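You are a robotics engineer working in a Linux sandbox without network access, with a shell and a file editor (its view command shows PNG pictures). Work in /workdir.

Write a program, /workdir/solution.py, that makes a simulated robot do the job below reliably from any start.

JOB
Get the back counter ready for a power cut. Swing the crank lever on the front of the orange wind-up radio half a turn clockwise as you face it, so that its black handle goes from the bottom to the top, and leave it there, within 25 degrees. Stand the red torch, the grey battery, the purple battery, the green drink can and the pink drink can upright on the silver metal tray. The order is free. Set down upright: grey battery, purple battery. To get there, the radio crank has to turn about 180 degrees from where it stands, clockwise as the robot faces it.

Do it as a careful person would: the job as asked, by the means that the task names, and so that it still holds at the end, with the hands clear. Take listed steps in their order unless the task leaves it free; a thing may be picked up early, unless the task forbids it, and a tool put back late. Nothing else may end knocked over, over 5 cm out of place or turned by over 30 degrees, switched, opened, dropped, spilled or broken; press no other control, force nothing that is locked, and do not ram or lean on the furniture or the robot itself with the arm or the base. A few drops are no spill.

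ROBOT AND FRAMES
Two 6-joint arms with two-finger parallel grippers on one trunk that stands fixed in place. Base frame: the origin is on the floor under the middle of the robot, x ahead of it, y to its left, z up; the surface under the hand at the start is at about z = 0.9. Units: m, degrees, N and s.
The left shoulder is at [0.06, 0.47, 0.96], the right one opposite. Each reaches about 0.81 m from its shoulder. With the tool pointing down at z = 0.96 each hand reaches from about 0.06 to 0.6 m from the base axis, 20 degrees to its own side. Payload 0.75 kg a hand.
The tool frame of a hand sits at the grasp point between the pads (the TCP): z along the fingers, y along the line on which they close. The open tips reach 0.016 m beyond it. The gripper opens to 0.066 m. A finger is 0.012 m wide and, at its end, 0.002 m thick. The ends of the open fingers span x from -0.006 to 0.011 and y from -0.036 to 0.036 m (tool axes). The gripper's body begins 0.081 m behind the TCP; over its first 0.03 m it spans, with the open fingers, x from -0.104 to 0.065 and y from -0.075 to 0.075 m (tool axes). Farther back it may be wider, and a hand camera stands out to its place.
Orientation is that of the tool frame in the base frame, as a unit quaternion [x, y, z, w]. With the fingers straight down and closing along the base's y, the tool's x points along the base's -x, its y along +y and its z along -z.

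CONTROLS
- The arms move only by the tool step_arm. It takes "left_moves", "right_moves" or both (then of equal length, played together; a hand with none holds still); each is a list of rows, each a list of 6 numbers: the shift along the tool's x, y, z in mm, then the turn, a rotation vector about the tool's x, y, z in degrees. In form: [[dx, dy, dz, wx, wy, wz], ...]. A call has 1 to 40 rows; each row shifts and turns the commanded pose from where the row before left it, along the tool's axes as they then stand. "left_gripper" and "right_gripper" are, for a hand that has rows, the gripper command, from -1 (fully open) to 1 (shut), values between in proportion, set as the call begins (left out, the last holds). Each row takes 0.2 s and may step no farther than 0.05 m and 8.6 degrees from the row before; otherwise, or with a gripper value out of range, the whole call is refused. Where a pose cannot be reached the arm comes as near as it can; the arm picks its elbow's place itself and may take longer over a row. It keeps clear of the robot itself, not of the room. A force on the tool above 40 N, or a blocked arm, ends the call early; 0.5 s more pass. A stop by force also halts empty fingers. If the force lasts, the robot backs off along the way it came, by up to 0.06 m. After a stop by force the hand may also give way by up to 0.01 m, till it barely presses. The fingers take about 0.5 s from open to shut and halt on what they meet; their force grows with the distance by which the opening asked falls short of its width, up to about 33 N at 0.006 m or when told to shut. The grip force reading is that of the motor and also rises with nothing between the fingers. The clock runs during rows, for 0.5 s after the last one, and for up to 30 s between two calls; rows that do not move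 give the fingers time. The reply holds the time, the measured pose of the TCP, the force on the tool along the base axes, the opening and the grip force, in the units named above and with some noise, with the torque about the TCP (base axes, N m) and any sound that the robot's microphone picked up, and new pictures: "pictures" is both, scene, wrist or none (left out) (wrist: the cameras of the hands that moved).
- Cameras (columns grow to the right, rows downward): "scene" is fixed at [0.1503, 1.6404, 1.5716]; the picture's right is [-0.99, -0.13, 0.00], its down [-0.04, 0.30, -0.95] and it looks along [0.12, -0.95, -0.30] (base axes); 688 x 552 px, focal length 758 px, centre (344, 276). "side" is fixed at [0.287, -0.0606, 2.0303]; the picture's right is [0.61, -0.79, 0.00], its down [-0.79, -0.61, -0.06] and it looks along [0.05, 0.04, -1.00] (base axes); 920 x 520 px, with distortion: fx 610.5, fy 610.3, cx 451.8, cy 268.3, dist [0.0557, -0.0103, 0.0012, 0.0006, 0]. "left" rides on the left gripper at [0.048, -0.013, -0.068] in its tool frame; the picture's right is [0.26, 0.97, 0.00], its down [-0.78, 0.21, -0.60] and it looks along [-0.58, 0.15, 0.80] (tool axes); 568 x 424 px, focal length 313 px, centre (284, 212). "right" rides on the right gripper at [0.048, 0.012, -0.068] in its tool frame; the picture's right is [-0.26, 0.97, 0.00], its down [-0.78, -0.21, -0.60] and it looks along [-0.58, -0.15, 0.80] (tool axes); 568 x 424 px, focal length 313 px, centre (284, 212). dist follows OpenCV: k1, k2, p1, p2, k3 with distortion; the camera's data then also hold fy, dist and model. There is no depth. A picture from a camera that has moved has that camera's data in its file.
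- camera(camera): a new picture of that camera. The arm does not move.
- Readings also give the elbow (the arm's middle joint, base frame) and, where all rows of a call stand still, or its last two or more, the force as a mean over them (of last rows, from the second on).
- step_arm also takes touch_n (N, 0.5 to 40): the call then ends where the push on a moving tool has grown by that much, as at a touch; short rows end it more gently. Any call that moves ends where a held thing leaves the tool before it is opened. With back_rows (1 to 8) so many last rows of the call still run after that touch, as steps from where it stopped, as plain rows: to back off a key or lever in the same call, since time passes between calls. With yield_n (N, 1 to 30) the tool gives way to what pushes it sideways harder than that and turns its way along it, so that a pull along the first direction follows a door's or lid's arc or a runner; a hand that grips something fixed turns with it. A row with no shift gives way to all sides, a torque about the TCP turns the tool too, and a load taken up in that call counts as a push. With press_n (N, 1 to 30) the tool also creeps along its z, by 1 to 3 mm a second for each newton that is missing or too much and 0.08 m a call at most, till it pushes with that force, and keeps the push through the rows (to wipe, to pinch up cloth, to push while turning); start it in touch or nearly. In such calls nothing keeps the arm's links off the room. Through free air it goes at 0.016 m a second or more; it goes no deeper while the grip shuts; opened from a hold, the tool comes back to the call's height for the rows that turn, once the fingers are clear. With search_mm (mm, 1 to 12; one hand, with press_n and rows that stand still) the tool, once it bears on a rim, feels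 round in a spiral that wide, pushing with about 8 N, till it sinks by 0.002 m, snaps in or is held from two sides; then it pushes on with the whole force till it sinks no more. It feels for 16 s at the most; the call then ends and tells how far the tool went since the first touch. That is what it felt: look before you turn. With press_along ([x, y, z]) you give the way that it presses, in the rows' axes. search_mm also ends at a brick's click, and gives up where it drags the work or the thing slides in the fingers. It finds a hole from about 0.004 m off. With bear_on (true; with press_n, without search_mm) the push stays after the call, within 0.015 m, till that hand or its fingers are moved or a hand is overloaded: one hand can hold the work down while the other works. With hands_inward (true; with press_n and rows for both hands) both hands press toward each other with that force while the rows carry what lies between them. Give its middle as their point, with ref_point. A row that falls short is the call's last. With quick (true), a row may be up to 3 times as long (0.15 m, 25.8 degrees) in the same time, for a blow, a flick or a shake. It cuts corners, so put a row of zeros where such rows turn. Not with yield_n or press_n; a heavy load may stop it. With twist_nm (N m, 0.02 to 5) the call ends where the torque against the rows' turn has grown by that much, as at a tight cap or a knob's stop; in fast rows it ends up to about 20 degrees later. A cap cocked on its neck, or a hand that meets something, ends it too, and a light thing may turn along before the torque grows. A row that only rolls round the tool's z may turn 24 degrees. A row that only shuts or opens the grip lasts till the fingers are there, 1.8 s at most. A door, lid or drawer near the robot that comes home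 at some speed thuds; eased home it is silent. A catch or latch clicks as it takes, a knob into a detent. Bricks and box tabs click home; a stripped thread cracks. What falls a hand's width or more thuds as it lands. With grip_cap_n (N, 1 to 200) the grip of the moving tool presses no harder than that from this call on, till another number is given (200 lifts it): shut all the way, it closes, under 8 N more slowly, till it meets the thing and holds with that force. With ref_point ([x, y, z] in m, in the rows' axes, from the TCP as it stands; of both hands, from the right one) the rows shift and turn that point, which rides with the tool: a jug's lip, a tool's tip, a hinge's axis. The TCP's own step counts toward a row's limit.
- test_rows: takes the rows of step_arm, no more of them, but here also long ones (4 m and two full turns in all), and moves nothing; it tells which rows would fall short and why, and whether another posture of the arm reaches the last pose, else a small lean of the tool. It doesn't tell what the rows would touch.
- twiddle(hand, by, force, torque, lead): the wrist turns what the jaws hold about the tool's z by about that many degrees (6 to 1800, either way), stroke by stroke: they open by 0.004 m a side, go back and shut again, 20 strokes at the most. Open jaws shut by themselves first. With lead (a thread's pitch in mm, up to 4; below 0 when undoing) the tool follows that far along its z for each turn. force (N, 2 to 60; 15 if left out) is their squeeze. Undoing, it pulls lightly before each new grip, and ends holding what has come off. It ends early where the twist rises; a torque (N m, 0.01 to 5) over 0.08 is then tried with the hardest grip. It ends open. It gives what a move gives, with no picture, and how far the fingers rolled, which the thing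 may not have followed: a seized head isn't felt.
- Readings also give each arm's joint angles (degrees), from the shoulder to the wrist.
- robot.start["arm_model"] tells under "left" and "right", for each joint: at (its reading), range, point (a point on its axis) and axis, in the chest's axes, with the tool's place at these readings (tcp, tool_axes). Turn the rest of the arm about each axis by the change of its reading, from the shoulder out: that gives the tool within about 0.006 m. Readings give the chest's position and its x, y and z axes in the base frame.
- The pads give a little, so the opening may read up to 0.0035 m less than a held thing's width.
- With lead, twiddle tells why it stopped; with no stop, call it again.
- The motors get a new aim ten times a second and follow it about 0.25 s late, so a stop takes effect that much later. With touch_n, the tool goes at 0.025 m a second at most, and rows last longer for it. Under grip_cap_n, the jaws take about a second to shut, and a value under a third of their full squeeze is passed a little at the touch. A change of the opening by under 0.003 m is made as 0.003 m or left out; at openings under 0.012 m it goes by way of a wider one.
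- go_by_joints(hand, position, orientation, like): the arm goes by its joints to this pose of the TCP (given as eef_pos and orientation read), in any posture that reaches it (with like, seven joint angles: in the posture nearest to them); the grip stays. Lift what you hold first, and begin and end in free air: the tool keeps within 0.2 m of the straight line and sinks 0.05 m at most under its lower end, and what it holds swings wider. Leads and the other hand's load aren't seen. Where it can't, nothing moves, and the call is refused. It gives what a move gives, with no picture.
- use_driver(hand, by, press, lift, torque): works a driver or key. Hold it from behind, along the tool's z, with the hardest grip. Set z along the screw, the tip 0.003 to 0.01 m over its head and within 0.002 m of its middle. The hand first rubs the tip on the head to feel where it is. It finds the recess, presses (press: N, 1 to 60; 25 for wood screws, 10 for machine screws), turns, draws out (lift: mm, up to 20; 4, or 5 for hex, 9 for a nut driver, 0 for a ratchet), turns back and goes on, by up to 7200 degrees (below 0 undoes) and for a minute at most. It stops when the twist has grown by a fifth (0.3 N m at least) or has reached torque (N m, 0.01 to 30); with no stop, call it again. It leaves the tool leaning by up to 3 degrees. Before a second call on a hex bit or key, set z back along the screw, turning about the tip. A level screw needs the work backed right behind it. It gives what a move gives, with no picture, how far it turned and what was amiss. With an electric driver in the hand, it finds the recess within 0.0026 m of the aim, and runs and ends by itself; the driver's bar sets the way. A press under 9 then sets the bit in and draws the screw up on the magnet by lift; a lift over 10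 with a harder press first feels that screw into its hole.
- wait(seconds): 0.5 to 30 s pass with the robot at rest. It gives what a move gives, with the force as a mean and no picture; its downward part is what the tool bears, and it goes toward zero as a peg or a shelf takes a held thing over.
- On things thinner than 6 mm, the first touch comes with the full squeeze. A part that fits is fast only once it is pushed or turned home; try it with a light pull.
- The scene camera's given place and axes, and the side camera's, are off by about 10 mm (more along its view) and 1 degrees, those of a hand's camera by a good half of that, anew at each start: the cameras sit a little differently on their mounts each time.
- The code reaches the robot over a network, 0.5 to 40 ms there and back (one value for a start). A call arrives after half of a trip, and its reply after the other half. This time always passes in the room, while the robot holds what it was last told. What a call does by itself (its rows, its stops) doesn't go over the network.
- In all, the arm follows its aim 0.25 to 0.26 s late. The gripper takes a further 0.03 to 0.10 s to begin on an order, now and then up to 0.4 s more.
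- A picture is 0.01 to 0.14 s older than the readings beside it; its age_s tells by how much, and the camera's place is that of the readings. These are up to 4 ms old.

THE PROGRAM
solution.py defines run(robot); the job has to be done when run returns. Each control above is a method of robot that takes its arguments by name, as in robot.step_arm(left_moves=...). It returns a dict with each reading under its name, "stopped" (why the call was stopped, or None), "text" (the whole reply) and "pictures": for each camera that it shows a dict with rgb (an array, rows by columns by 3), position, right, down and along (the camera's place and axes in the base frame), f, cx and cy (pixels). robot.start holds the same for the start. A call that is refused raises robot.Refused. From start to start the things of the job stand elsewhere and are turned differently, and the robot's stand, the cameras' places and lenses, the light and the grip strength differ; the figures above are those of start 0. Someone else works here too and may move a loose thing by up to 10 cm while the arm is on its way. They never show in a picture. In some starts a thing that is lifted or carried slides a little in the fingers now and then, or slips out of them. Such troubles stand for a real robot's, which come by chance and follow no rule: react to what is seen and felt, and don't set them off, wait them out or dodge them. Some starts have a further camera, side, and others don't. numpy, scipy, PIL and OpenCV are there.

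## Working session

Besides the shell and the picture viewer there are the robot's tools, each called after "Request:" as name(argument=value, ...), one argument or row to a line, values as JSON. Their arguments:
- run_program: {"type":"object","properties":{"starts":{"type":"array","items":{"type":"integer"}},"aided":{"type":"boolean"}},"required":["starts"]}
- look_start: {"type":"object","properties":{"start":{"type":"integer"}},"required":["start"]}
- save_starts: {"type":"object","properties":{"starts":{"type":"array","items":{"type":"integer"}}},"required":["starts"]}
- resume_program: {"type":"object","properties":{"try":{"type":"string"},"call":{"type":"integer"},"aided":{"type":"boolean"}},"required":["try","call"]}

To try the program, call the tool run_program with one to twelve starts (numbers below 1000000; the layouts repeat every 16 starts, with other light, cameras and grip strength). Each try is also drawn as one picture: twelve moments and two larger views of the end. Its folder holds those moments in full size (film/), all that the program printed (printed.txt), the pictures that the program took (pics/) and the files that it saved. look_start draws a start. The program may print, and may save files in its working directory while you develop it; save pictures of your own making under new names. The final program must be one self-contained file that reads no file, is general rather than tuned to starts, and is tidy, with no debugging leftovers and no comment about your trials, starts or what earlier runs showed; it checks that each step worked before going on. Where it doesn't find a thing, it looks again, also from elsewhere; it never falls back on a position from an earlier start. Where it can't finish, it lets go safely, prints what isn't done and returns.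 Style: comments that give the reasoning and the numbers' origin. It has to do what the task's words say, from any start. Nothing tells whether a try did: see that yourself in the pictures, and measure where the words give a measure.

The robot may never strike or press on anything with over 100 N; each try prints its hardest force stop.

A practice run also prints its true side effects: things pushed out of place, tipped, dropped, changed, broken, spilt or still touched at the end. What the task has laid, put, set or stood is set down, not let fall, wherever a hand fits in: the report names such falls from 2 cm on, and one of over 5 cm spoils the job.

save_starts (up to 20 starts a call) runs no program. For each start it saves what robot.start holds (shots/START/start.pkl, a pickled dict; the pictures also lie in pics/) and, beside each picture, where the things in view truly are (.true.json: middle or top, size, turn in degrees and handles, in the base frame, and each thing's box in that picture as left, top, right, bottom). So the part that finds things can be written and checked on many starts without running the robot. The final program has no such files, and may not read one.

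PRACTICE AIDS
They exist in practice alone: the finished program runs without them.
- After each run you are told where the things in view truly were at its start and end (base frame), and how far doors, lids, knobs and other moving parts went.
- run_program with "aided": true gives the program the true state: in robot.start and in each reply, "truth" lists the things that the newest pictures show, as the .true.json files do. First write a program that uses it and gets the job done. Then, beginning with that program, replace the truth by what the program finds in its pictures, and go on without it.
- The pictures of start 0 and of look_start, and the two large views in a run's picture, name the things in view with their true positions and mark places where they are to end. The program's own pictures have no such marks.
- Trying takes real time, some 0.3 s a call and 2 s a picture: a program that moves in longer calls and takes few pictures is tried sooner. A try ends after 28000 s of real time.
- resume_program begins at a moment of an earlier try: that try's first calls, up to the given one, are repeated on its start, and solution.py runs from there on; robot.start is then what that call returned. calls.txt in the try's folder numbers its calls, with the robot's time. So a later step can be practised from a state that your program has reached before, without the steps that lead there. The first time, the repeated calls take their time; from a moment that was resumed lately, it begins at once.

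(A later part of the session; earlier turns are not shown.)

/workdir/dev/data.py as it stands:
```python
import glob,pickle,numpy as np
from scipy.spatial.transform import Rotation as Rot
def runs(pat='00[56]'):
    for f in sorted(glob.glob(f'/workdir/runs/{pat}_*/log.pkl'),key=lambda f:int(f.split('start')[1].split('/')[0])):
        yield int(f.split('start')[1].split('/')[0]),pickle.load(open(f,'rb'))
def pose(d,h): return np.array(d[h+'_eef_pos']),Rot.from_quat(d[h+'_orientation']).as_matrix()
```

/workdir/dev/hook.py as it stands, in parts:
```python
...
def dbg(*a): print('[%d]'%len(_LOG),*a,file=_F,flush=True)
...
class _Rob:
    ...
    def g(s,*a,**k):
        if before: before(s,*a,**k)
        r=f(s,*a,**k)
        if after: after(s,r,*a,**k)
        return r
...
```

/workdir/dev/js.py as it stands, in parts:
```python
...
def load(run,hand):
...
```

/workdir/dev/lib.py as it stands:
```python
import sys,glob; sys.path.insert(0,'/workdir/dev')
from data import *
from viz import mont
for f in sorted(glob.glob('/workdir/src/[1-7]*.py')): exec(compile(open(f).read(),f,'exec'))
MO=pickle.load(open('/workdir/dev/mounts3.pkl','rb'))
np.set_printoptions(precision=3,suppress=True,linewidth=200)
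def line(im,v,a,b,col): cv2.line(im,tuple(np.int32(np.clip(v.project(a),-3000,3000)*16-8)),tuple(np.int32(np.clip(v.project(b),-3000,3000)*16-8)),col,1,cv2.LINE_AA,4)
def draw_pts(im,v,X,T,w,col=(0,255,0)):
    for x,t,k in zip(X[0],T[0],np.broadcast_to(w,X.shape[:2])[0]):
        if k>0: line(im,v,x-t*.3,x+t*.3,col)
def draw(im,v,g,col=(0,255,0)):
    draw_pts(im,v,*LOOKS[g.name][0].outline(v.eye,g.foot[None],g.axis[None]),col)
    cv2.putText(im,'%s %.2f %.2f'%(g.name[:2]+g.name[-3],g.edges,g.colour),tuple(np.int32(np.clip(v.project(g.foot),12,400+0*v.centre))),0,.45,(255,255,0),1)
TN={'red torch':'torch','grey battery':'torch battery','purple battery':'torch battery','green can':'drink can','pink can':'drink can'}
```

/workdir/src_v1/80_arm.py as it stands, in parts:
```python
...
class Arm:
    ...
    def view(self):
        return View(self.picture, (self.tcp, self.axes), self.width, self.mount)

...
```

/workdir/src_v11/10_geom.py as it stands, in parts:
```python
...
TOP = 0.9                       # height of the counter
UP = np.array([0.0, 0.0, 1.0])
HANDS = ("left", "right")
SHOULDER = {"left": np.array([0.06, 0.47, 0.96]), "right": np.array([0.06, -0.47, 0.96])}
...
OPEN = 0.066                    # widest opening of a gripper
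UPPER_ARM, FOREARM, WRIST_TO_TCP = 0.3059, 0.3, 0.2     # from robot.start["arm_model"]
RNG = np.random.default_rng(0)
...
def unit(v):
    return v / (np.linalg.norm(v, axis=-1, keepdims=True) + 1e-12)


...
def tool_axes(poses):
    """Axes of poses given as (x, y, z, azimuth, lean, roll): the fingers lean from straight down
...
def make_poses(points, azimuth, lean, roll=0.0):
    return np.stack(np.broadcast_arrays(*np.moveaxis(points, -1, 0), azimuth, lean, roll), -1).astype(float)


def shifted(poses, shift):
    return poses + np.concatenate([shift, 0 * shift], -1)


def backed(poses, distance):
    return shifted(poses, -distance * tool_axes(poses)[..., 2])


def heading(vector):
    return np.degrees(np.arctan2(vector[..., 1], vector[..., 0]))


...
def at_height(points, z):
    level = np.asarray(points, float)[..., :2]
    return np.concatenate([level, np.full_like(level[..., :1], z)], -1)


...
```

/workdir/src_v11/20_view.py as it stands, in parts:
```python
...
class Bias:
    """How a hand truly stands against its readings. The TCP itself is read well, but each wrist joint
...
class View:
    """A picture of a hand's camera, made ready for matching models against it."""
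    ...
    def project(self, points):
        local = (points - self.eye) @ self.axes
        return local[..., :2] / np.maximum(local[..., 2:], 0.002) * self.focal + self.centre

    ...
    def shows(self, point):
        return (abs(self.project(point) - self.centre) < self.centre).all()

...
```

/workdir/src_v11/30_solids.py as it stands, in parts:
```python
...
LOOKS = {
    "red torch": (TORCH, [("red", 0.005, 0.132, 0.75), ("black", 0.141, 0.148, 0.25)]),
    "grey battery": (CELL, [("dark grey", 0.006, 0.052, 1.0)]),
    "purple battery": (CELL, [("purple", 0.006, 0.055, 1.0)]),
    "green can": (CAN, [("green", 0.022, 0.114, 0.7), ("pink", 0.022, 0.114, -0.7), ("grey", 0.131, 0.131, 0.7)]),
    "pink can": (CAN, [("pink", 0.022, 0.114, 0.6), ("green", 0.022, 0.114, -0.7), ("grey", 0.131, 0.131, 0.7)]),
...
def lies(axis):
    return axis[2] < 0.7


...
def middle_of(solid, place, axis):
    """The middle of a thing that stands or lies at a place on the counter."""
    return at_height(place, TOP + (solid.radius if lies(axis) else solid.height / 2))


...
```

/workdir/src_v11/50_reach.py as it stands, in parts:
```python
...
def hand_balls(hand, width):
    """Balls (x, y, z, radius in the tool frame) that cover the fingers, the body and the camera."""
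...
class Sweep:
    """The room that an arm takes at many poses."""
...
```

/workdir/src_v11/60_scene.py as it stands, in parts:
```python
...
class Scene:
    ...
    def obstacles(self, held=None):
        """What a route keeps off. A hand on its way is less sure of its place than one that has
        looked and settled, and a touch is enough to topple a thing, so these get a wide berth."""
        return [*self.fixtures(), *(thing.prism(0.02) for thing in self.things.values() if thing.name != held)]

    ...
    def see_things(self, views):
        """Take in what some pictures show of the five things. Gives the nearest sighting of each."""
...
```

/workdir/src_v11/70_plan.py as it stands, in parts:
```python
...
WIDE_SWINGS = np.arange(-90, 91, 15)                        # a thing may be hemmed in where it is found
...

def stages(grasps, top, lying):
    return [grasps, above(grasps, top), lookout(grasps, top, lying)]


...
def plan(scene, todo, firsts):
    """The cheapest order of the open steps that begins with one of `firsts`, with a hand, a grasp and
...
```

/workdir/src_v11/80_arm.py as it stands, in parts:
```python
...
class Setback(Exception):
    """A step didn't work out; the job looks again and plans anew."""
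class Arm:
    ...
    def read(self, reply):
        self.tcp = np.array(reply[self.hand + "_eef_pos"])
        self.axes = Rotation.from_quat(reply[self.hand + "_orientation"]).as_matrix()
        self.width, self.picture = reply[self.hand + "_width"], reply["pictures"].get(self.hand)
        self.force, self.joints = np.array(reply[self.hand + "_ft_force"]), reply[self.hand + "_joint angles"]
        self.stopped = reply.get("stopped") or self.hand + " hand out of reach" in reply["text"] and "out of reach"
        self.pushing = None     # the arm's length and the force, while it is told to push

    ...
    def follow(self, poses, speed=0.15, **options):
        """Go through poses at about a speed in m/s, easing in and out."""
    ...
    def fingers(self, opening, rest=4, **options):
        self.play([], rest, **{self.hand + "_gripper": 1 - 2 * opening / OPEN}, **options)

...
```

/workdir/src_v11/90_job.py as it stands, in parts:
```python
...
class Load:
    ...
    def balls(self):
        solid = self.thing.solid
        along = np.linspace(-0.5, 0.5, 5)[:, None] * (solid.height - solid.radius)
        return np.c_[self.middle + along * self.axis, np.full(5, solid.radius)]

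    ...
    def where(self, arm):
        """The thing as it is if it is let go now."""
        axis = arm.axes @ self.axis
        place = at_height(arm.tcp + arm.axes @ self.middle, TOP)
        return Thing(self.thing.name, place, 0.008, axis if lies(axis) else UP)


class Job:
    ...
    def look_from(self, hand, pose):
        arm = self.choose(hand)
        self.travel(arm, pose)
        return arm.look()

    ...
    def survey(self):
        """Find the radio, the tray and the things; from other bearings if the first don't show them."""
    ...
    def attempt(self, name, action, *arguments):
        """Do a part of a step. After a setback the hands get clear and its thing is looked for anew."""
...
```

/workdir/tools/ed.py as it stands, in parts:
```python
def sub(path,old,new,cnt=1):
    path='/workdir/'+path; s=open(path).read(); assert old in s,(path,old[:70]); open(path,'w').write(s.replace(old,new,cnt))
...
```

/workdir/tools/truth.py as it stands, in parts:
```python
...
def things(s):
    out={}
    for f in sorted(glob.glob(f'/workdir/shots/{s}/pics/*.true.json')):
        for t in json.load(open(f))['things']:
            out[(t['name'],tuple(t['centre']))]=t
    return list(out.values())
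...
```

View /workdir/view/a.png

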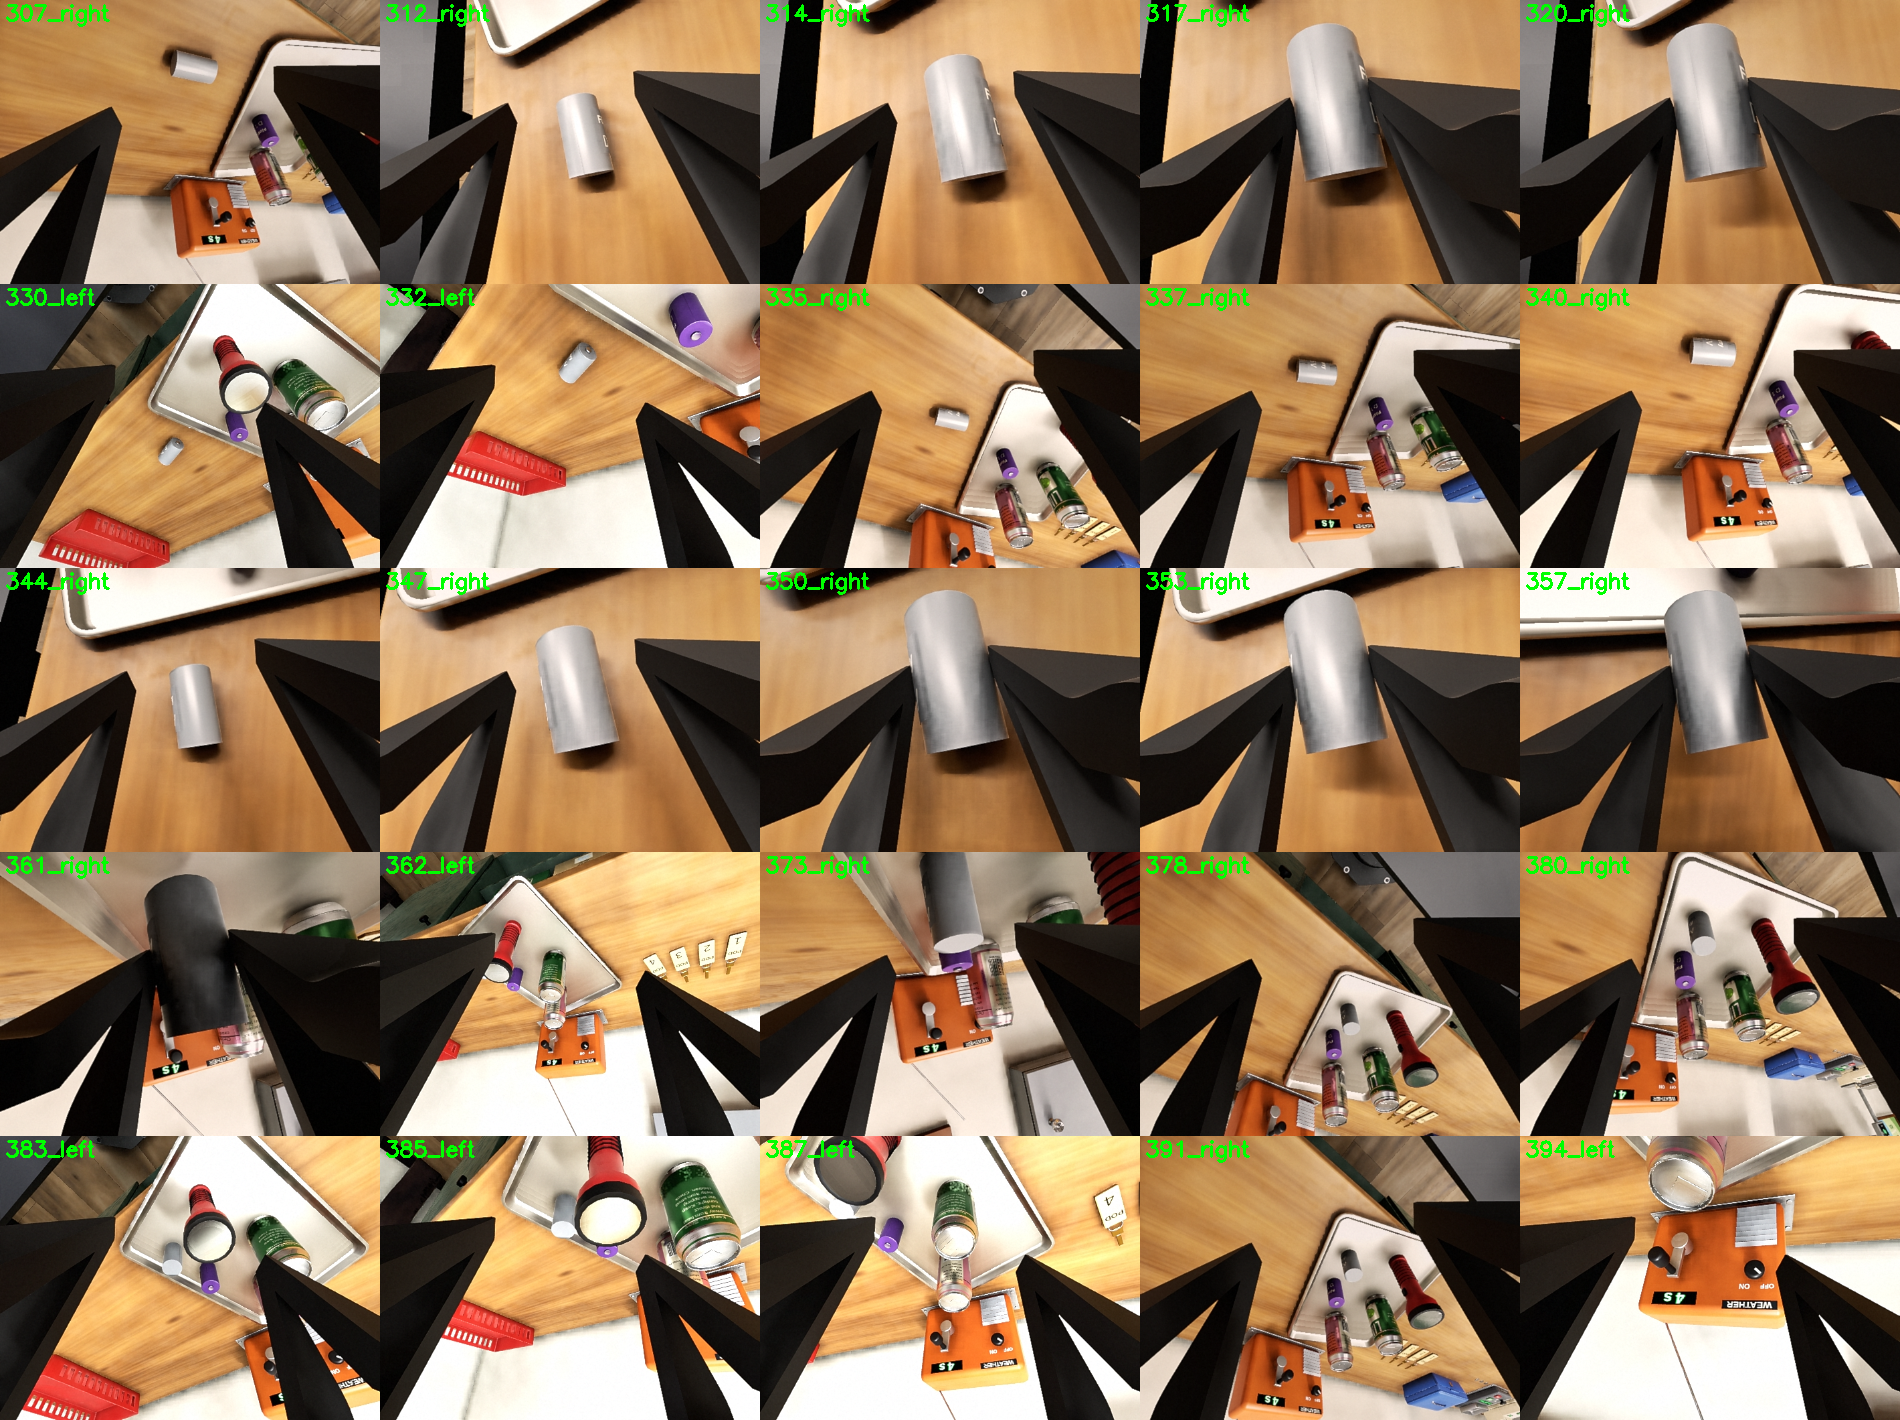

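```bash
cd /workdir && ls runs | wc -l && for d in runs/*/; do if [ -f $d/trace.txt ]; then n=$(grep -c "LIES" $d/trace.txt); if [ $n -gt 0 ]; then echo -n "$(basename $d): "; grep LIES $d/trace.txt | awk '{print $3}' | sort | uniq -c | tr '\n' ' '; ls $d/log.pkl >/dev/null 2>&1 && echo "log" || echo nolog; fi; fi; done; cat dev/ly.py | head -40; cat dev/base.py; ls exp; df -h /workdir | tail -1; nproc
```

```text
228
024_start47:      14 green      19 pink nolog
024_start48:       3 green log
035_start146:       3 purple       3 red log
035_start148:      21 red log
035_start151:       3 purple log
035_start152:       3 red log
035_start154:       8 red log
036_start144:       3 red log
036_start147:       3 red log
036_start148:       6 purple       3 red log
036_start149:       7 red log
036_start150:      14 green       3 red log
036_start153:       8 grey       4 red log
041_start1002:       8 red log
042_start1000:      14 red log
042_start1001:      14 red log
042_start1005:      10 red log
042_start1009:      13 red log
042_start1010:      11 red log
043_start1002:      14 red log
043_start1004:      12 red log
043_start1006:      14 red log
043_start1009:      12 red log
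"lying picks in traces"
from lib import *
import re
for pat in sys.argv[1:]:
  for f in sorted(glob.glob('/workdir/runs/%s*/trace.txt'%pat)):
    T=open(f).read().splitlines(); take=None; see={}
    for k,l in enumerate(T):
        m=re.search(r"PLAN \['(.{6})(.) ([\d.]+)'.*?\] \[(.*?)\] \[(.*?)\]",l)
        if m: nm,hand,cost,take,put=m[1],m[2],m[3],np.array(m[4].split(),float),np.array(m[5].split(),float)
        m=re.search(r"see (.{6})",l)
        if m: see[m[1]]=l
        if 'move_thing/pick' in l and take is not None and len(take)==6 and 'LIES' in see.get(nm,''):
            h=np.radians(float(re.search(r'LIES (\S+)',see[nm])[1])); ax=np.array([np.cos(h),np.sin(h),0]); A=tool_axes(take)
            z=[]; w=''; res='?'
            for x in T[k:k+70]:
                if not w and ('pick' in x or 'settle' in x): z.append(re.search(r' ([\d.]+)\) lag',x)[1])
                if not w and 'pick/fingers' in x: w=re.search(r'w[\d.]+',x)[0]
                if 'SETBACK' in x: res=x[:90]; break
                if 'contact' in x: res=x
                if 'see '+nm in x: res+=' '+(re.search(r'err.*?bias',x) or re.search('at .*bias',x))[0][:-4]; break
            print(f.split('/')[-2],l.split()[0],nm,hand,cost,take[:2],'L%.0f spin %.0f'%(np.degrees(np.arccos(-A[:,2]@ax)),np.degrees(np.arcsin(abs(A[2,1])))),'F' if abs(put[2]-take[2])<.002 else 'C','off',l.split()[-1],z,w,res)
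import numpy as np, cv2, pickle, time
from scipy.spatial.transform import Rotation as Rot

def rotv(v): return cv2.Rodrigues(np.asarray(v,float).reshape(3))[0]
def logr(R): return Rot.from_matrix(R).as_rotvec()
def Rz(d): return rotv([0,0,np.radians(d)])
def Ry(d): return rotv([0,np.radians(d),0])
def Rx(d): return rotv([np.radians(d),0,0])
DOWN=np.diag([-1.,1,-1])
def tool(az,lean,roll=0):
    "fingers lean from straight down toward azimuth az"
    return Rz(az)@Ry(-lean)@DOWN@Rz(roll)
SH={'left':np.array([.06,.47,.96]),'right':np.array([.06,-.47,.96])}
def azim(h,p): return np.degrees(np.arctan2(p[1]-SH[h][1],p[0]-SH[h][0]))
def fk(model,q,chest=(0,0,.96)):
    R=np.array(model['tool_axes']).T; p=np.array(model['tcp'],float)
    for i in range(6,-1,-1):
        a=np.array(model['axis'][i])
        if not a.any(): continue
        Q=rotv(a/np.linalg.norm(a)*np.radians(q[i]-model['at'][i])); c=np.array(model['point'][i])
        p=c+Q@(p-c); R=Q@R
    return p+chest,R
def ik(h,p,R):
    s=1 if h=='right' else -1
    w=p-.2*R[:,2]-SH[h]
    az=np.arctan2(w[1],w[0]); r=np.hypot(w[0],w[1]); d=np.linalg.norm(w)
    a,b=.3059,.3
    if d>a+b: return None
    bend=np.arccos((d*d-a*a-b*b)/(2*a*b))
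    up=np.arctan2(r,w[2])-np.arctan2(b*np.sin(bend),a+b*np.cos(bend))
    F=Rz(np.degrees(az))@Ry(np.degrees(up+bend))
    M=F.T@R
    q5=np.arctan2(M[1,2],M[0,2]); q6=np.arccos(np.clip(M[2,2],-1,1))
    if abs(q5)>np.pi/2: q5-=np.pi*np.sign(q5); q6=-q6
    N=(rotv([0,0,q5])@rotv([0,q6,0])).T@M
    q7=np.arctan2(N[1,0],N[0,0])
    q=np.degrees([s*az,up,0,bend,s*q5,q6,s*q7]); q[1]-=11.2; q[3]+=11.2
    return q

class Exp:
    def __init__(s,robot):
        s.r=robot; s.last=robot.start; s.log=[]; s.n=0
        s.cmd={h:s.pose(h) for h in SH}
        s.keep('start',robot.start)
    def pose(s,h):
        return np.array(s.last[h+'_eef_pos']),Rot.from_quat(s.last[h+'_orientation']).as_matrix()
    def keep(s,tag,rep):
        if 'left_eef_pos' in rep: s.last=rep
        d={k:v for k,v in rep.items()}; d['tag']=tag; d['cmd']=dict(s.cmd)
        s.log.append(d); return rep
    def rows(s,a,b,step=.04,turn=7,n=None):
        (p0,R0),(p1,R1)=a,b
        w=logr(R0.T@R1)
        n=n or max(1,int(np.ceil(max(np.linalg.norm(p1-p0)/step,np.degrees(np.linalg.norm(w))/turn))))
        return [list(((R0@rotv(w*k/n)).T@(p1-p0)/n*1000))+list(np.degrees(w)/n) for k in range(n)]
    def go(s,h,p,R,tag='',pics='none',step=.04,hold=2,**kw):
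        p=np.array(p,float)
        rows=s.rows(s.cmd[h],(p,R),step)+[[0]*6]*hold
        rows=[[float(x) for x in r] for r in rows]
        while rows:
            part,rows=rows[:40],rows[40:]
            rep=s.r.step_arm(**{h+'_moves':part},pictures=pics if not rows else 'none',**kw)
        s.cmd[h]=(p,R); s.keep(tag,rep); s.show(h,tag)
        return rep
    def show(s,h,tag=''):
        p,R=s.pose(h); pc,Rc=s.cmd[h]; L=s.last
        print(f"{tag:10s} {h} t={L['time']:.1f} p={p.round(4)} e={((p-pc)*1000).round(1)} r={np.degrees(logr(R@Rc.T)).round(1)} F={L[h+'_ft_force']} w={L[h+'_width']} g={L[h+'_finger_force']} q={L[h+'_joint angles']} stop={L['stopped']}")
    def cam(s,c,tag=''):
        return s.keep(tag,s.r.camera(camera=c))
    def save(s): pickle.dump(s.log,open('log.pkl','wb'))

LO=np.array([-170,-100,-1,14,-170,-100,-170]); HI=np.array([170,66,1,170,170,123,170])
def ok(h,p,R):
    q=ik(h,p,R); return q is not None and (q>=LO).all() and (q<=HI).all()
def path(h,a,b,step=.035,turn=7):
    (p0,R0),(p1,R1)=a,b
    a0,a1=azim(h,p0),azim(h,p1)
    u0,u1=Rz(-a0)@(p0-SH[h]),Rz(-a1)@(p1-SH[h]); Q0,Q1=Rz(-a0)@R0,Rz(-a1)@R1
    w=logr(Q0.T@Q1)
    n=max(1,int(np.ceil(max(np.linalg.norm(p1-p0)*1.15/step,(np.degrees(np.linalg.norm(w))+abs(a1-a0))/turn))))
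    return [(SH[h]+Rz(a0+(a1-a0)*t)@(u0+(u1-u0)*t),Rz(a0+(a1-a0)*t)@Q0@rotv(w*t)) for t in np.arange(1,n+1)/n]
class Exp2(Exp):
    def follow(s,h,P,tag='',pics='none',hold=2,**kw):
        bad=[i for i,x in enumerate(P) if not ok(h,*x)]
        if bad: print('unreachable',tag,bad,len(P),P[bad[0]][0],ik(h,*P[bad[0]])); return None
        rows=[]; p0,R0=s.cmd[h]
        for p,R in P:
            rows.append([float(x) for x in np.r_[R0.T@(p-p0)*1000,np.degrees(logr(R0.T@R))]]); p0,R0=p,R
        rows+=[[0]*6]*hold
        s.cmd[h]=(p0,R0)
        while rows:
            part,rows=rows[:40],rows[40:]
            rep=s.r.step_arm(**{h+'_moves':part},pictures=pics if not rows else 'none',**kw)
            if rep['stopped']: break
        s.keep(tag,rep); s.show(h,tag)
        if rep['stopped']: s.cmd[h]=s.pose(h)
        return rep
    def go(s,h,p,R,tag='',pics='none',step=.035,**kw):
        return s.follow(h,path(h,s.cmd[h],(np.array(p,float),R),step),tag,pics,**kw)
    def truth(s,name): return [t for t in s.last['truth'] if t['name']==name]
def jac(model,q):
    p,R=fk(model,q); J=[]
    for i in (0,1,3,4,5,6):
        d=np.array(q,float); d[i]+=.01
        p1,R1=fk(model,d); J.append(np.r_[p1-p,logr(R1@R.T)]/np.radians(.01))
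    return np.array(J).T

def hand_balls(h,width):
    s=1 if h=='right' else -1; w=width/2; B=[]
    for k in(-1,1):
        B+=[(.002,k*(w-.001),.009,.007),(.001,k*(w+.002),-.006,.008),(0,k*(w+.005),-.022,.011),(0,k*(w+.009),-.04,.015),(0,k*(w+.014),-.062,.021)]
        B+=[(-.008,k*.055,-.1,.024),(.016,k*.055,-.1,.022),(0,k*.025,-.105,.03)]
    B+=[(.053,s*.013,-.076,.016),(.042,s*.013,-.1,.016),(-.082,0,-.103,.03),(-.065,0,-.12,.028),(-.035,0,-.13,.025),(0,0,-.135,.035),(0,0,-.165,.035),(0,0,-.2,.035)]
    return np.array(B)
def balls(h,p,R,width):
    B=hand_balls(h,width); C=p+B[:,:3]@R.T; r=B[:,3]
    q=ik(h,p,R)
    if q is not None:
        s=1 if h=='right' else -1
        el=SH[h]+Rz(s*q[0])@Ry(q[1]+11.2)@[0,0,.3059]; w=p-.2*R[:,2]
        A=[w+(el-w)*t for t in np.linspace(.12,1,8)]+[SH[h]+(el-SH[h])*t for t in np.linspace(.4,.85,4)]
        C=np.r_[C,A]; r=np.r_[r,np.full(12,.035)]
    return C,r
c1.py
c2.py
c3.py
crank.py
drop.py
ends.py
hand.py
lay.py
res1002.py
tilt.py
tip.py
/dev/vda        252G  8.6G   73G  11% /
2
```

```bash
cd /workdir && cat dev/lib.py; cat exp/lay.py; cat exp/res1002.py; python - <<'E'
import pickle
L=pickle.load(open('runs/036_start150/log.pkl','rb'))
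for i,(n,kw,rep) in enumerate(L):
    for t in rep.get('truth') or []:
        if t['name']=='drink can' and t.get('tilt',0)>45: print(i,t); break
    else: continue
    break
E
grep -h "LIES" runs/036_start150/trace.txt | grep green
```

```text
import sys,glob; sys.path.insert(0,'/workdir/dev')
from data import *
from viz import mont
for f in sorted(glob.glob('/workdir/src/[1-7]*.py')): exec(compile(open(f).read(),f,'exec'))
MO=pickle.load(open('/workdir/dev/mounts3.pkl','rb'))
np.set_printoptions(precision=3,suppress=True,linewidth=200)
def line(im,v,a,b,col): cv2.line(im,tuple(np.int32(np.clip(v.project(a),-3000,3000)*16-8)),tuple(np.int32(np.clip(v.project(b),-3000,3000)*16-8)),col,1,cv2.LINE_AA,4)
def draw_pts(im,v,X,T,w,col=(0,255,0)):
    for x,t,k in zip(X[0],T[0],np.broadcast_to(w,X.shape[:2])[0]):
        if k>0: line(im,v,x-t*.3,x+t*.3,col)
def draw(im,v,g,col=(0,255,0)):
    draw_pts(im,v,*LOOKS[g.name][0].outline(v.eye,g.foot[None],g.axis[None]),col)
    cv2.putText(im,'%s %.2f %.2f'%(g.name[:2]+g.name[-3],g.edges,g.colour),tuple(np.int32(np.clip(v.project(g.foot),12,400+0*v.centre))),0,.45,(255,255,0),1)
TN={'red torch':'torch','grey battery':'torch battery','purple battery':'torch battery','green can':'drink can','pink can':'drink can'}

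def _run(robot):
    job=Job(robot); job.survey(); scene=job.scene; rng=np.random.default_rng(int(1000*abs(robot.start['left_eef_pos'][0]*1000))%1000)
    todo=list(LOOKS); laid=0
    while todo:
        step=plan(scene,todo,todo)[1][0]; name=step.name; todo.remove(name)
        try:
            job.preview(name,step.hand); arm=job.choose(step.hand); thing=scene.things[name]
            arm.fingers(grip_for(thing).opening); poses=job.hover(arm,thing,step.take)
            if not poses: continue
            load=job.pick(arm,scene.things[name],*poses)
            goal=step.put.copy()
            if laid%2: goal[:2]=load.grasp[:2]+0.25*(step.put[:2]-load.grasp[:2])
            job.carry(arm,load,goal); laid+=1
            tip=rng.choice([-1,1])
            change=np.array([0,0,-.012,0,0,45*tip]) if rng.random()<.6 else np.array([0,0,-.012,0,32,0])
            arm.follow(arm.pose+change,.06); arm.weight=0; arm.fingers(OPEN); arm.rise(SAFE_HEIGHT)
            scene.things[name]=load.where(arm); scene.things[name].error=.05; dbg('LAID',name,scene.things[name].place,arm.axes@load.axis)
            place=scene.things[name].place
            for a in ((.12,1.13,20),(.05,1.18,0),(.03,1.09,10)): job.look_from(arm.hand,viewpoint(arm.hand,place,*a))
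        except Setback as e:
            for arm in job.arms.values(): job.withdraw(arm)
    for hand in HANDS:
        for radius,bearing in ((.22,55),(.4,45),(.4,20),(.22,20)): job.look_from(hand,from_polar(hand,[radius,INWARD[hand]*bearing,1.18,0,10,0]))

_real=_run
def _run(robot):
    def lost(s,r):
        t=s.scene.things['red torch']=Thing('red torch',np.array([.409,-.344,TOP]),.03); t.lost=True
    def sync(s):
        for a in s.arms.values():
            a.reset(); z=a.axes[:,2]
            a.pose=make_poses(a.tcp,heading(-a.axes[:,0]),np.degrees(np.arccos(-z[2])))
    _wrap(Job,'survey',lost,sync)
    _real(robot)
40 {'name': 'drink can', 'centre': [0.45, 0.047, 0.933], 'size': [0.058, 0.058, 0.134], 'yaw': 42.0, 'tilt': 90, 'foot_top_z': [0.899, 0.967]}
[82] see green can 0.76 seen 0.69 rng 0.41 at (440.7 29.3) err (-9.3 -17.7) tilt 90 LIES -45 -3 bias [ 0.4 -1.6  1.3]
[84] see green can 0.64 seen 1.00 rng 0.30 at (442.2 33.2) err (-7.0 -11.6) tilt 90 LIES -50 2 bias [ 0.4 -1.6  1.3]
[88] see green can 0.77 seen 1.00 rng 0.18 at (448.4 40.8) err (1.2 -2.9) tilt 90 LIES -48 1 bias [ 0.4 -1.6  1.3]
[93] see green can 0.76 seen 1.00 rng 0.18 at (450.1 41.6) err (2.8 -4.6) tilt 90 LIES -47 -1 bias [ 0.4 -1.6  1.3]
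[121] see green can 0.86 seen 1.00 rng 0.31 at (468.2 79.4) err (2.8 -2.4) tilt 90 LIES -83 -2 bias [0.6 2.1 4.1]
[124] see green can 0.80 seen 1.00 rng 0.59 at (468.4 79.5) err (5.7 -2.6) tilt 90 LIES -87 2 bias [ 0.5 -1.6  1.3]
[156] see green can 0.87 seen 0.88 rng 0.39 at (469.1 81.4) err (-1.7 4.0) tilt 90 LIES -82 -3 bias [0.5 2.1 4.2]
[158] see green can 0.92 seen 1.00 rng 0.41 at (468.5 81.8) err (3.6 -0.4) tilt 90 LIES -83 -2 bias [0.5 2.1 4.3]
[192] see green can 1.08 seen 0.65 rng 0.34 at (467.7 80.1) err (3.1 -6.1) tilt 90 LIES -87 -0 bias [0.5 2.1 4.5]
[220] see green can 1.00 seen 0.51 rng 0.30 at (458.7 81.9) err (-13.6 0.8) tilt 90 LIES -87 2 bias [0.5 2.1 4.5]
[250] see green can 0.81 seen 1.00 rng 0.32 at (460.4 82.2) err (4.8 0.6) tilt 90 LIES -87 1 bias [ 0.6 -1.5  1.2]
[282] see green can 0.93 seen 0.94 rng 0.39 at (465.4 80.7) err (8.8 -2.5) tilt 90 LIES -86 0 bias [ 0.6 -1.5  1.3]
[314] see green can 0.91 seen 1.00 rng 0.33 at (466.3 80.3) err (5.2 -3.1) tilt 90 LIES -86 1 bias [ 0.6 -1.5  1.2]
[318] see green can 0.95 seen 1.00 rng 0.18 at (465.2 81.8) err (2.8 -0.7) tilt 90 LIES -85 0 bias [ 0.6 -1.5  1.2]
```

```bash
cd /workdir && cat > dev/n0.py <<'E'
"collect all wrist pictures with lying cells/cans by truth"
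from lib import *
out=[]
for f in sorted(glob.glob('/workdir/runs/*/log.pkl')):
    run=f.split('/')[-2]
    if int(run[:3])<20: continue
    try: L=pickle.load(open(f,'rb'))
    except Exception as e: continue
    n=0
    for i,e in enumerate(L):
        if not isinstance(e,tuple): break
        name,kw,rep=e
        T=[t for t in rep.get('truth') or [] if t['name'] in('drink can','torch battery') and t.get('tilt',0)>60]
        for h in HANDS:
            if T and h in rep.get('pictures',{}):
                out.append(dict(run=run,i=i,hand=h,pic=rep['pictures'][h],tcp=np.array(rep[h+'_eef_pos']),axes=Rotation.from_quat(rep[h+'_orientation']).as_matrix(),width=rep[h+'_width'],truth=T)); n+=1
    if n: print(run,n,flush=True)
pickle.dump(out,open('/workdir/dev/lying.pkl','wb'))
E
cd dev && time python n0.py
```

```text
023_start45 23
023_start46 8
024_start48 4
035_start145 35
035_start146 10
035_start151 10
036_start148 27
036_start150 93
036_start153 27
real	0m2.570s
user	0m1.135s
sys	0m1.404s
```

```bash
cd /workdir/dev && cat > n1.py <<'E'
from lib import *
D=pickle.load(open('lying.pkl','rb')); kind=sys.argv[1]; ims=[]
for d in D:
    v=View(d['pic'],(d['tcp'],d['axes']),d['width'],Bias(d['hand']))
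    for t in d['truth']:
        if kind not in t['name']: continue
        c=np.array(t['centre']); r=np.linalg.norm(c-v.eye)
        if r>.42 or not v.shows(c): continue
        s=t['size'][2]*.8*v.focal/r+18; u=v.project(c)
        M=np.array([[1,0,s-u[0]],[0,1,s-u[1]]])*110/s
        im=cv2.warpAffine(v.rgb,M,(220,220),flags=cv2.INTER_CUBIC)
        cv2.putText(im,'%s %d %.2f'%(d['run'][-3:],d['i'],r),(2,12),0,.45,(0,255,0),1); ims.append(im)
ims=ims[::1+len(ims)//64]; print(len(ims))
ims+=[0*ims[0]]*(-len(ims)%9)
cv2.imwrite('/workdir/view/a.png',np.vstack([np.hstack(ims[i:i+9]) for i in range(0,len(ims),9)])[...,::-1])
E
python n1.py can
```

```text
57
```

View /workdir/view/a.png

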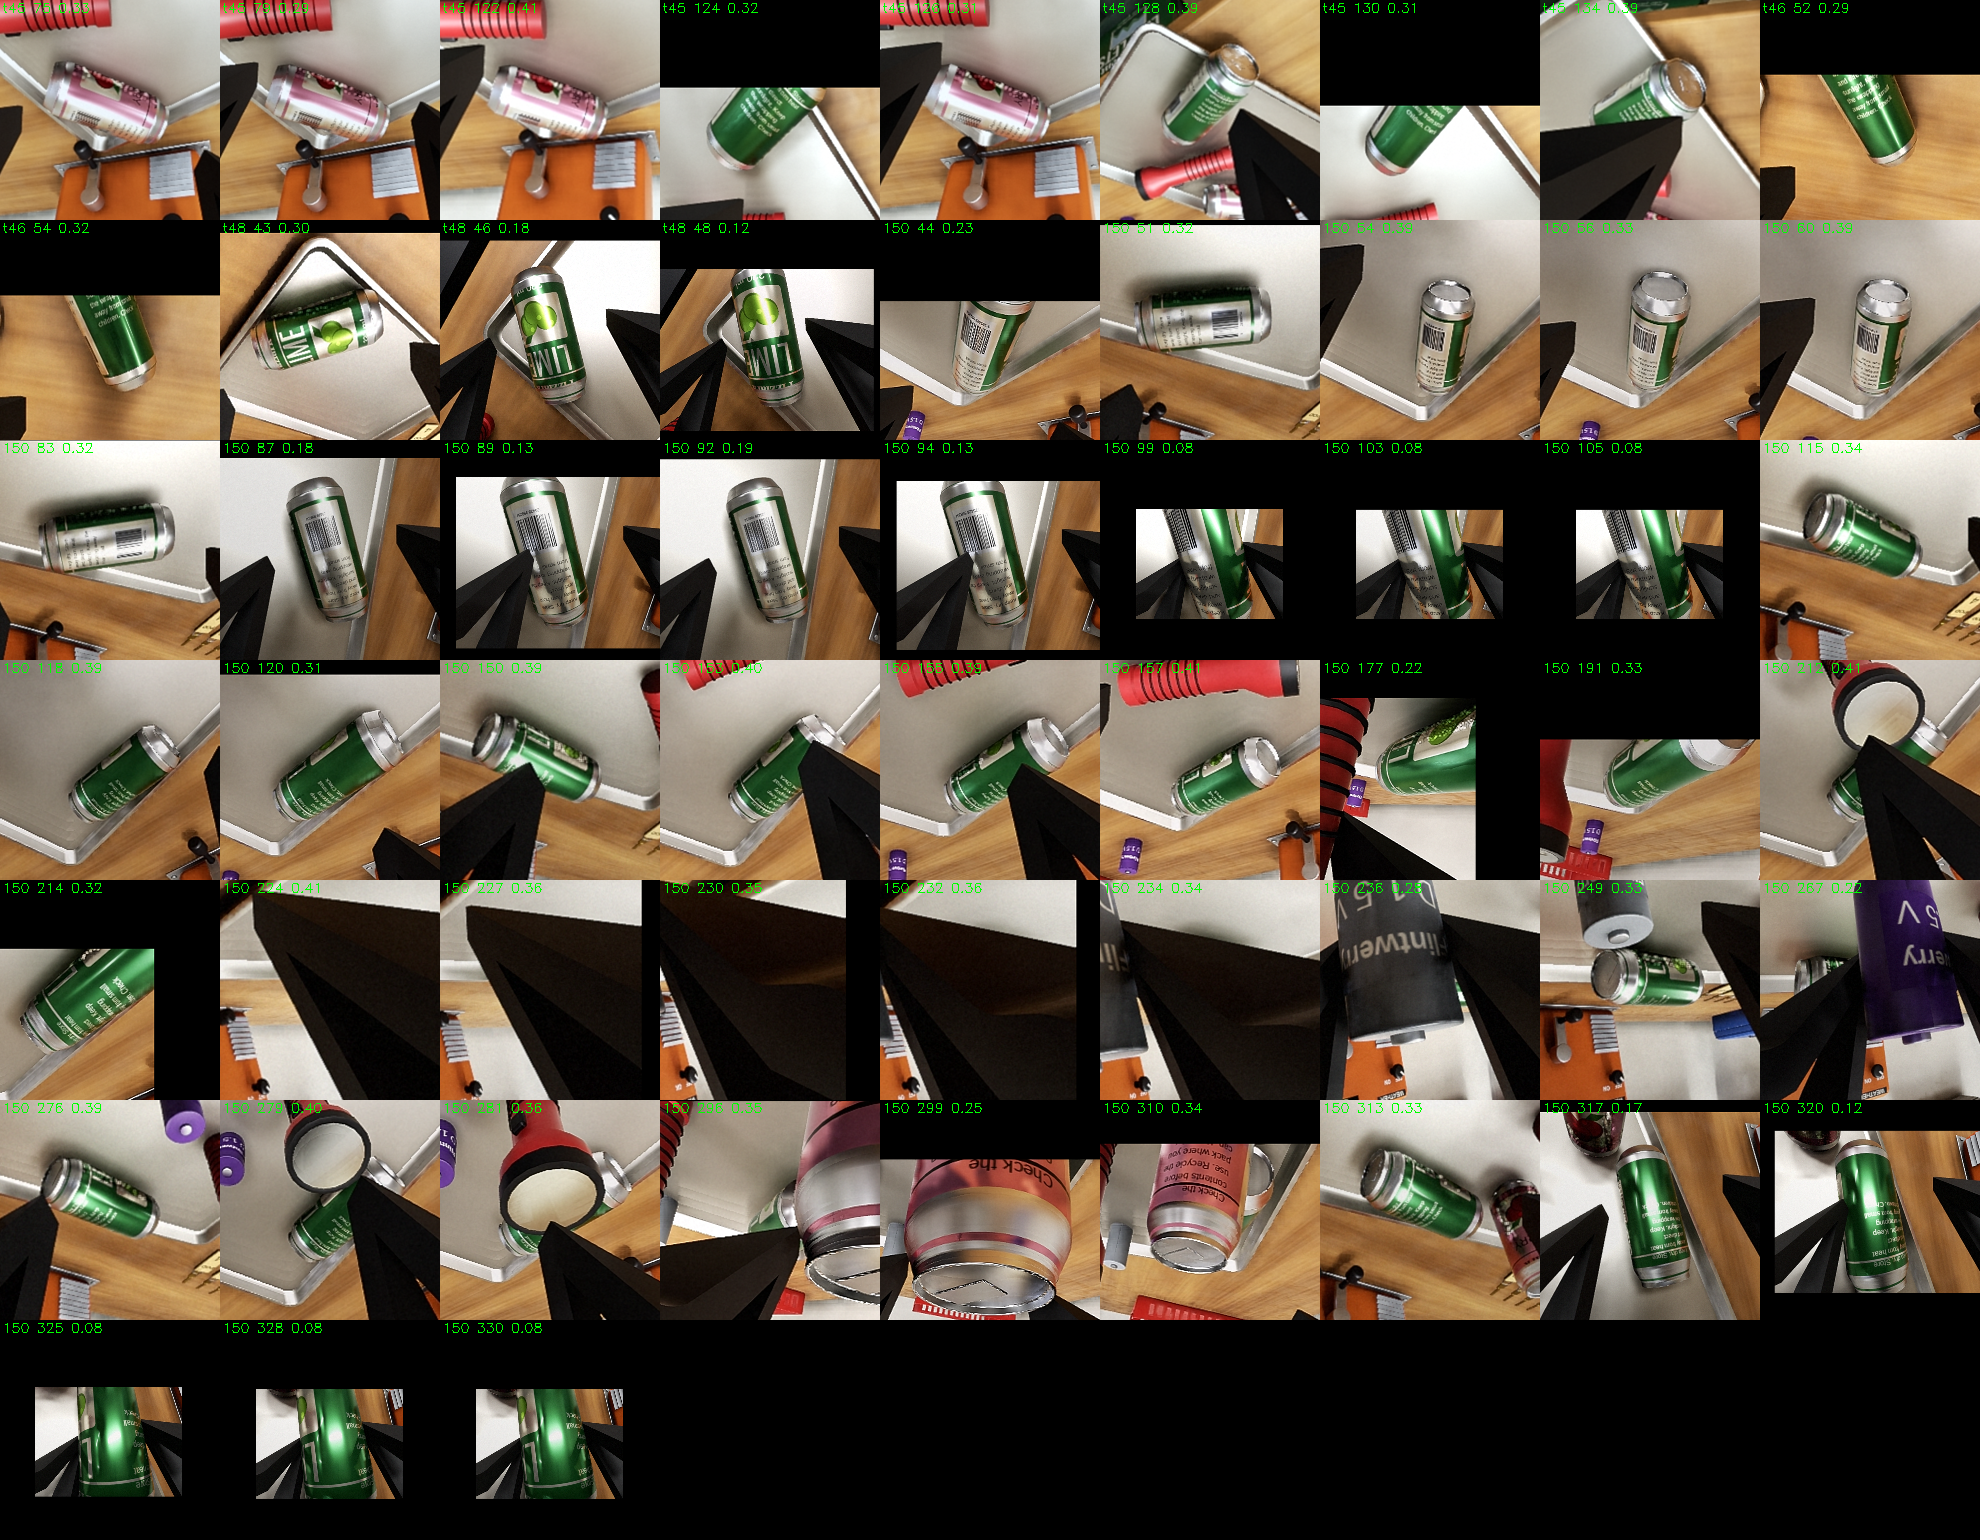

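```bash
cd /workdir && cat tools/ed.py && PYTHONPATH=tools python - <<'E'
from ed import *
sub('src/70_plan.py','''def stages(grasps, top, lying):''','''def end_lookouts(scene, thing):
    """(hand, pose) for a close look at each end of a lying thing that a hand can get to face."""
    for way in (1, -1):
        end, found = middle_of(thing.solid, thing.place, thing.axis) + way * thing.axis * thing.solid.height / 2, []
        for hand in HANDS:
            swing, lean, back = np.reshape(np.meshgrid(WIDE_SWINGS, [10, 20, 30], [0.08, 0.12, 0.17]), (3, -1))
            poses = backed(make_poses(end, heading(end - SHOULDER[hand]) + swing, lean), back[:, None])
            facing = unit(poses[:, :3] + tool_axes(poses) @ CAMERA - end) @ thing.axis * way
            cost = Sweep(hand, poses, hand_balls(hand, OPEN)).cost(scene.obstacles(thing.name)) + 2 * back - facing
            found.append((cost.min(), hand, poses[cost.argmin()]))
        if min(found)[0] < 0:
            yield min(found)[1:]


def stages(grasps, top, lying):''')
sub('src/10_geom.py','''UPPER_ARM, FOREARM''','''CAMERA = np.array([0.048, 0.0, -0.068])     # about where a hand's camera sits in its tool frame
UPPER_ARM, FOREARM''') if False else None
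s=open('src/10_geom.py').read()
s=s.replace('''UPPER_ARM, FOREARM, WRIST_TO_TCP =''','''CAMERA = np.array([0.048, 0.0, -0.068])     # about where a hand's camera sits in its tool frame
UPPER_ARM, FOREARM, WRIST_TO_TCP =''',1); open('src/10_geom.py','w').write(s)
E
cat > exp/endviews.py <<'E'

def _run(robot):
    seed=int(abs(robot.start['left_eef_pos'][0]*1e4)+abs(robot.start['right_eef_pos'][1]*1e4))
    rng=np.random.default_rng(seed); job=Job(robot); job.survey(); s=job.scene; DATA=[]
    br=Job.bring; last={}
    def bring(j,arm,load,put):
        for _ in range(30):
            goal=load.grasp+rng.uniform(.1,1)*(put-load.grasp)
            if Sweep(arm.hand,shifted(goal,.02*UP),np.r_[hand_balls(arm.hand,OPEN),load.balls()]).cost(s.obstacles(load.thing.name))<.4: break
        else: goal=put
        br(j,arm,load,goal); keep=load.where(arm); a=37
        u=rng.random(); change=np.array([0,0,-.006,0,0,a*1.3*rng.choice([-1,1])]) if u<.55 or arm.pose[4]<33 else np.array([0,0,-.006,0,-a-5,0])
        arm.follow(arm.pose+change,.06); keep.place=at_height(arm.tcp+arm.axes@(load.middle-load.axis*load.thing.solid.height/2),TOP)
        arm.weight=0; arm.fingers(OPEN); load.where=lambda arm:keep; dbg('TIPPED',keep.name,keep.place,arm.axes@load.axis); last['axis']=arm.axes@load.axis
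        raise Setback('dropped by the test')
    Job.bring=bring
    todo=[n for n in LOOKS if n!='red torch']
    def keep(view,name,kind):
        t=s.things[name]; g=s.see_things([view]).get(name)
        DATA.append(dict(name=name,kind=kind,i=len(_LOG),pic=view.picture,pose=(view.tcp,view.tool),hand=view.bias.hand,bias=dict(view.bias.__dict__),place=t.place,axis=t.axis,error=t.error,tipped=last['axis'],seen=g and (g.foot,g.axis,g.score)))
        dbg('ENDVIEW',name,kind,bool(g))
    def views(name):
        if not lies(s.things[name].axis): return
        for hand,pose in list(end_lookouts(s,s.things[name])):
            keep(job.look_from(hand,pose),name,'best')
            for _ in range(2):
                for _ in range(20):
                    end=backed(pose,-(pose[2]-TOP-s.things[name].solid.radius)/np.cos(np.radians(pose[4])))
                    p=backed(make_poses(end[:3],pose[3]+rng.uniform(-45,45),rng.uniform(8,30)),rng.uniform(.08,.18))
                    if Sweep(hand,p,hand_balls(hand,OPEN)).cost(s.obstacles(name))<.3:
                        keep(job.look_from(hand,p),name,'other'); break
    try:
        while todo:
            step=plan(s,todo,todo)[0]; job.attempt(step.name,job.do_step,step,todo); todo.remove(step.name)
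            if job.attempt(step.name,job.look_for,step.name): job.attempt(step.name,views,step.name)
    finally: pickle.dump(DATA,open('ends.pkl','wb'))
E
bash tools/exp.sh endviews
```

```text
def sub(path,old,new,cnt=1):
    path='/workdir/'+path; s=open(path).read(); assert old in s,(path,old[:70]); open(path,'w').write(s.replace(old,new,cnt))
def between(path,a,b,new):
    path='/workdir/'+path; s=open(path).read(); i=s.index(a); j=s.index(b,i+1) if b else len(s); open(path,'w').write(s[:i]+new+s[j:])
built
```

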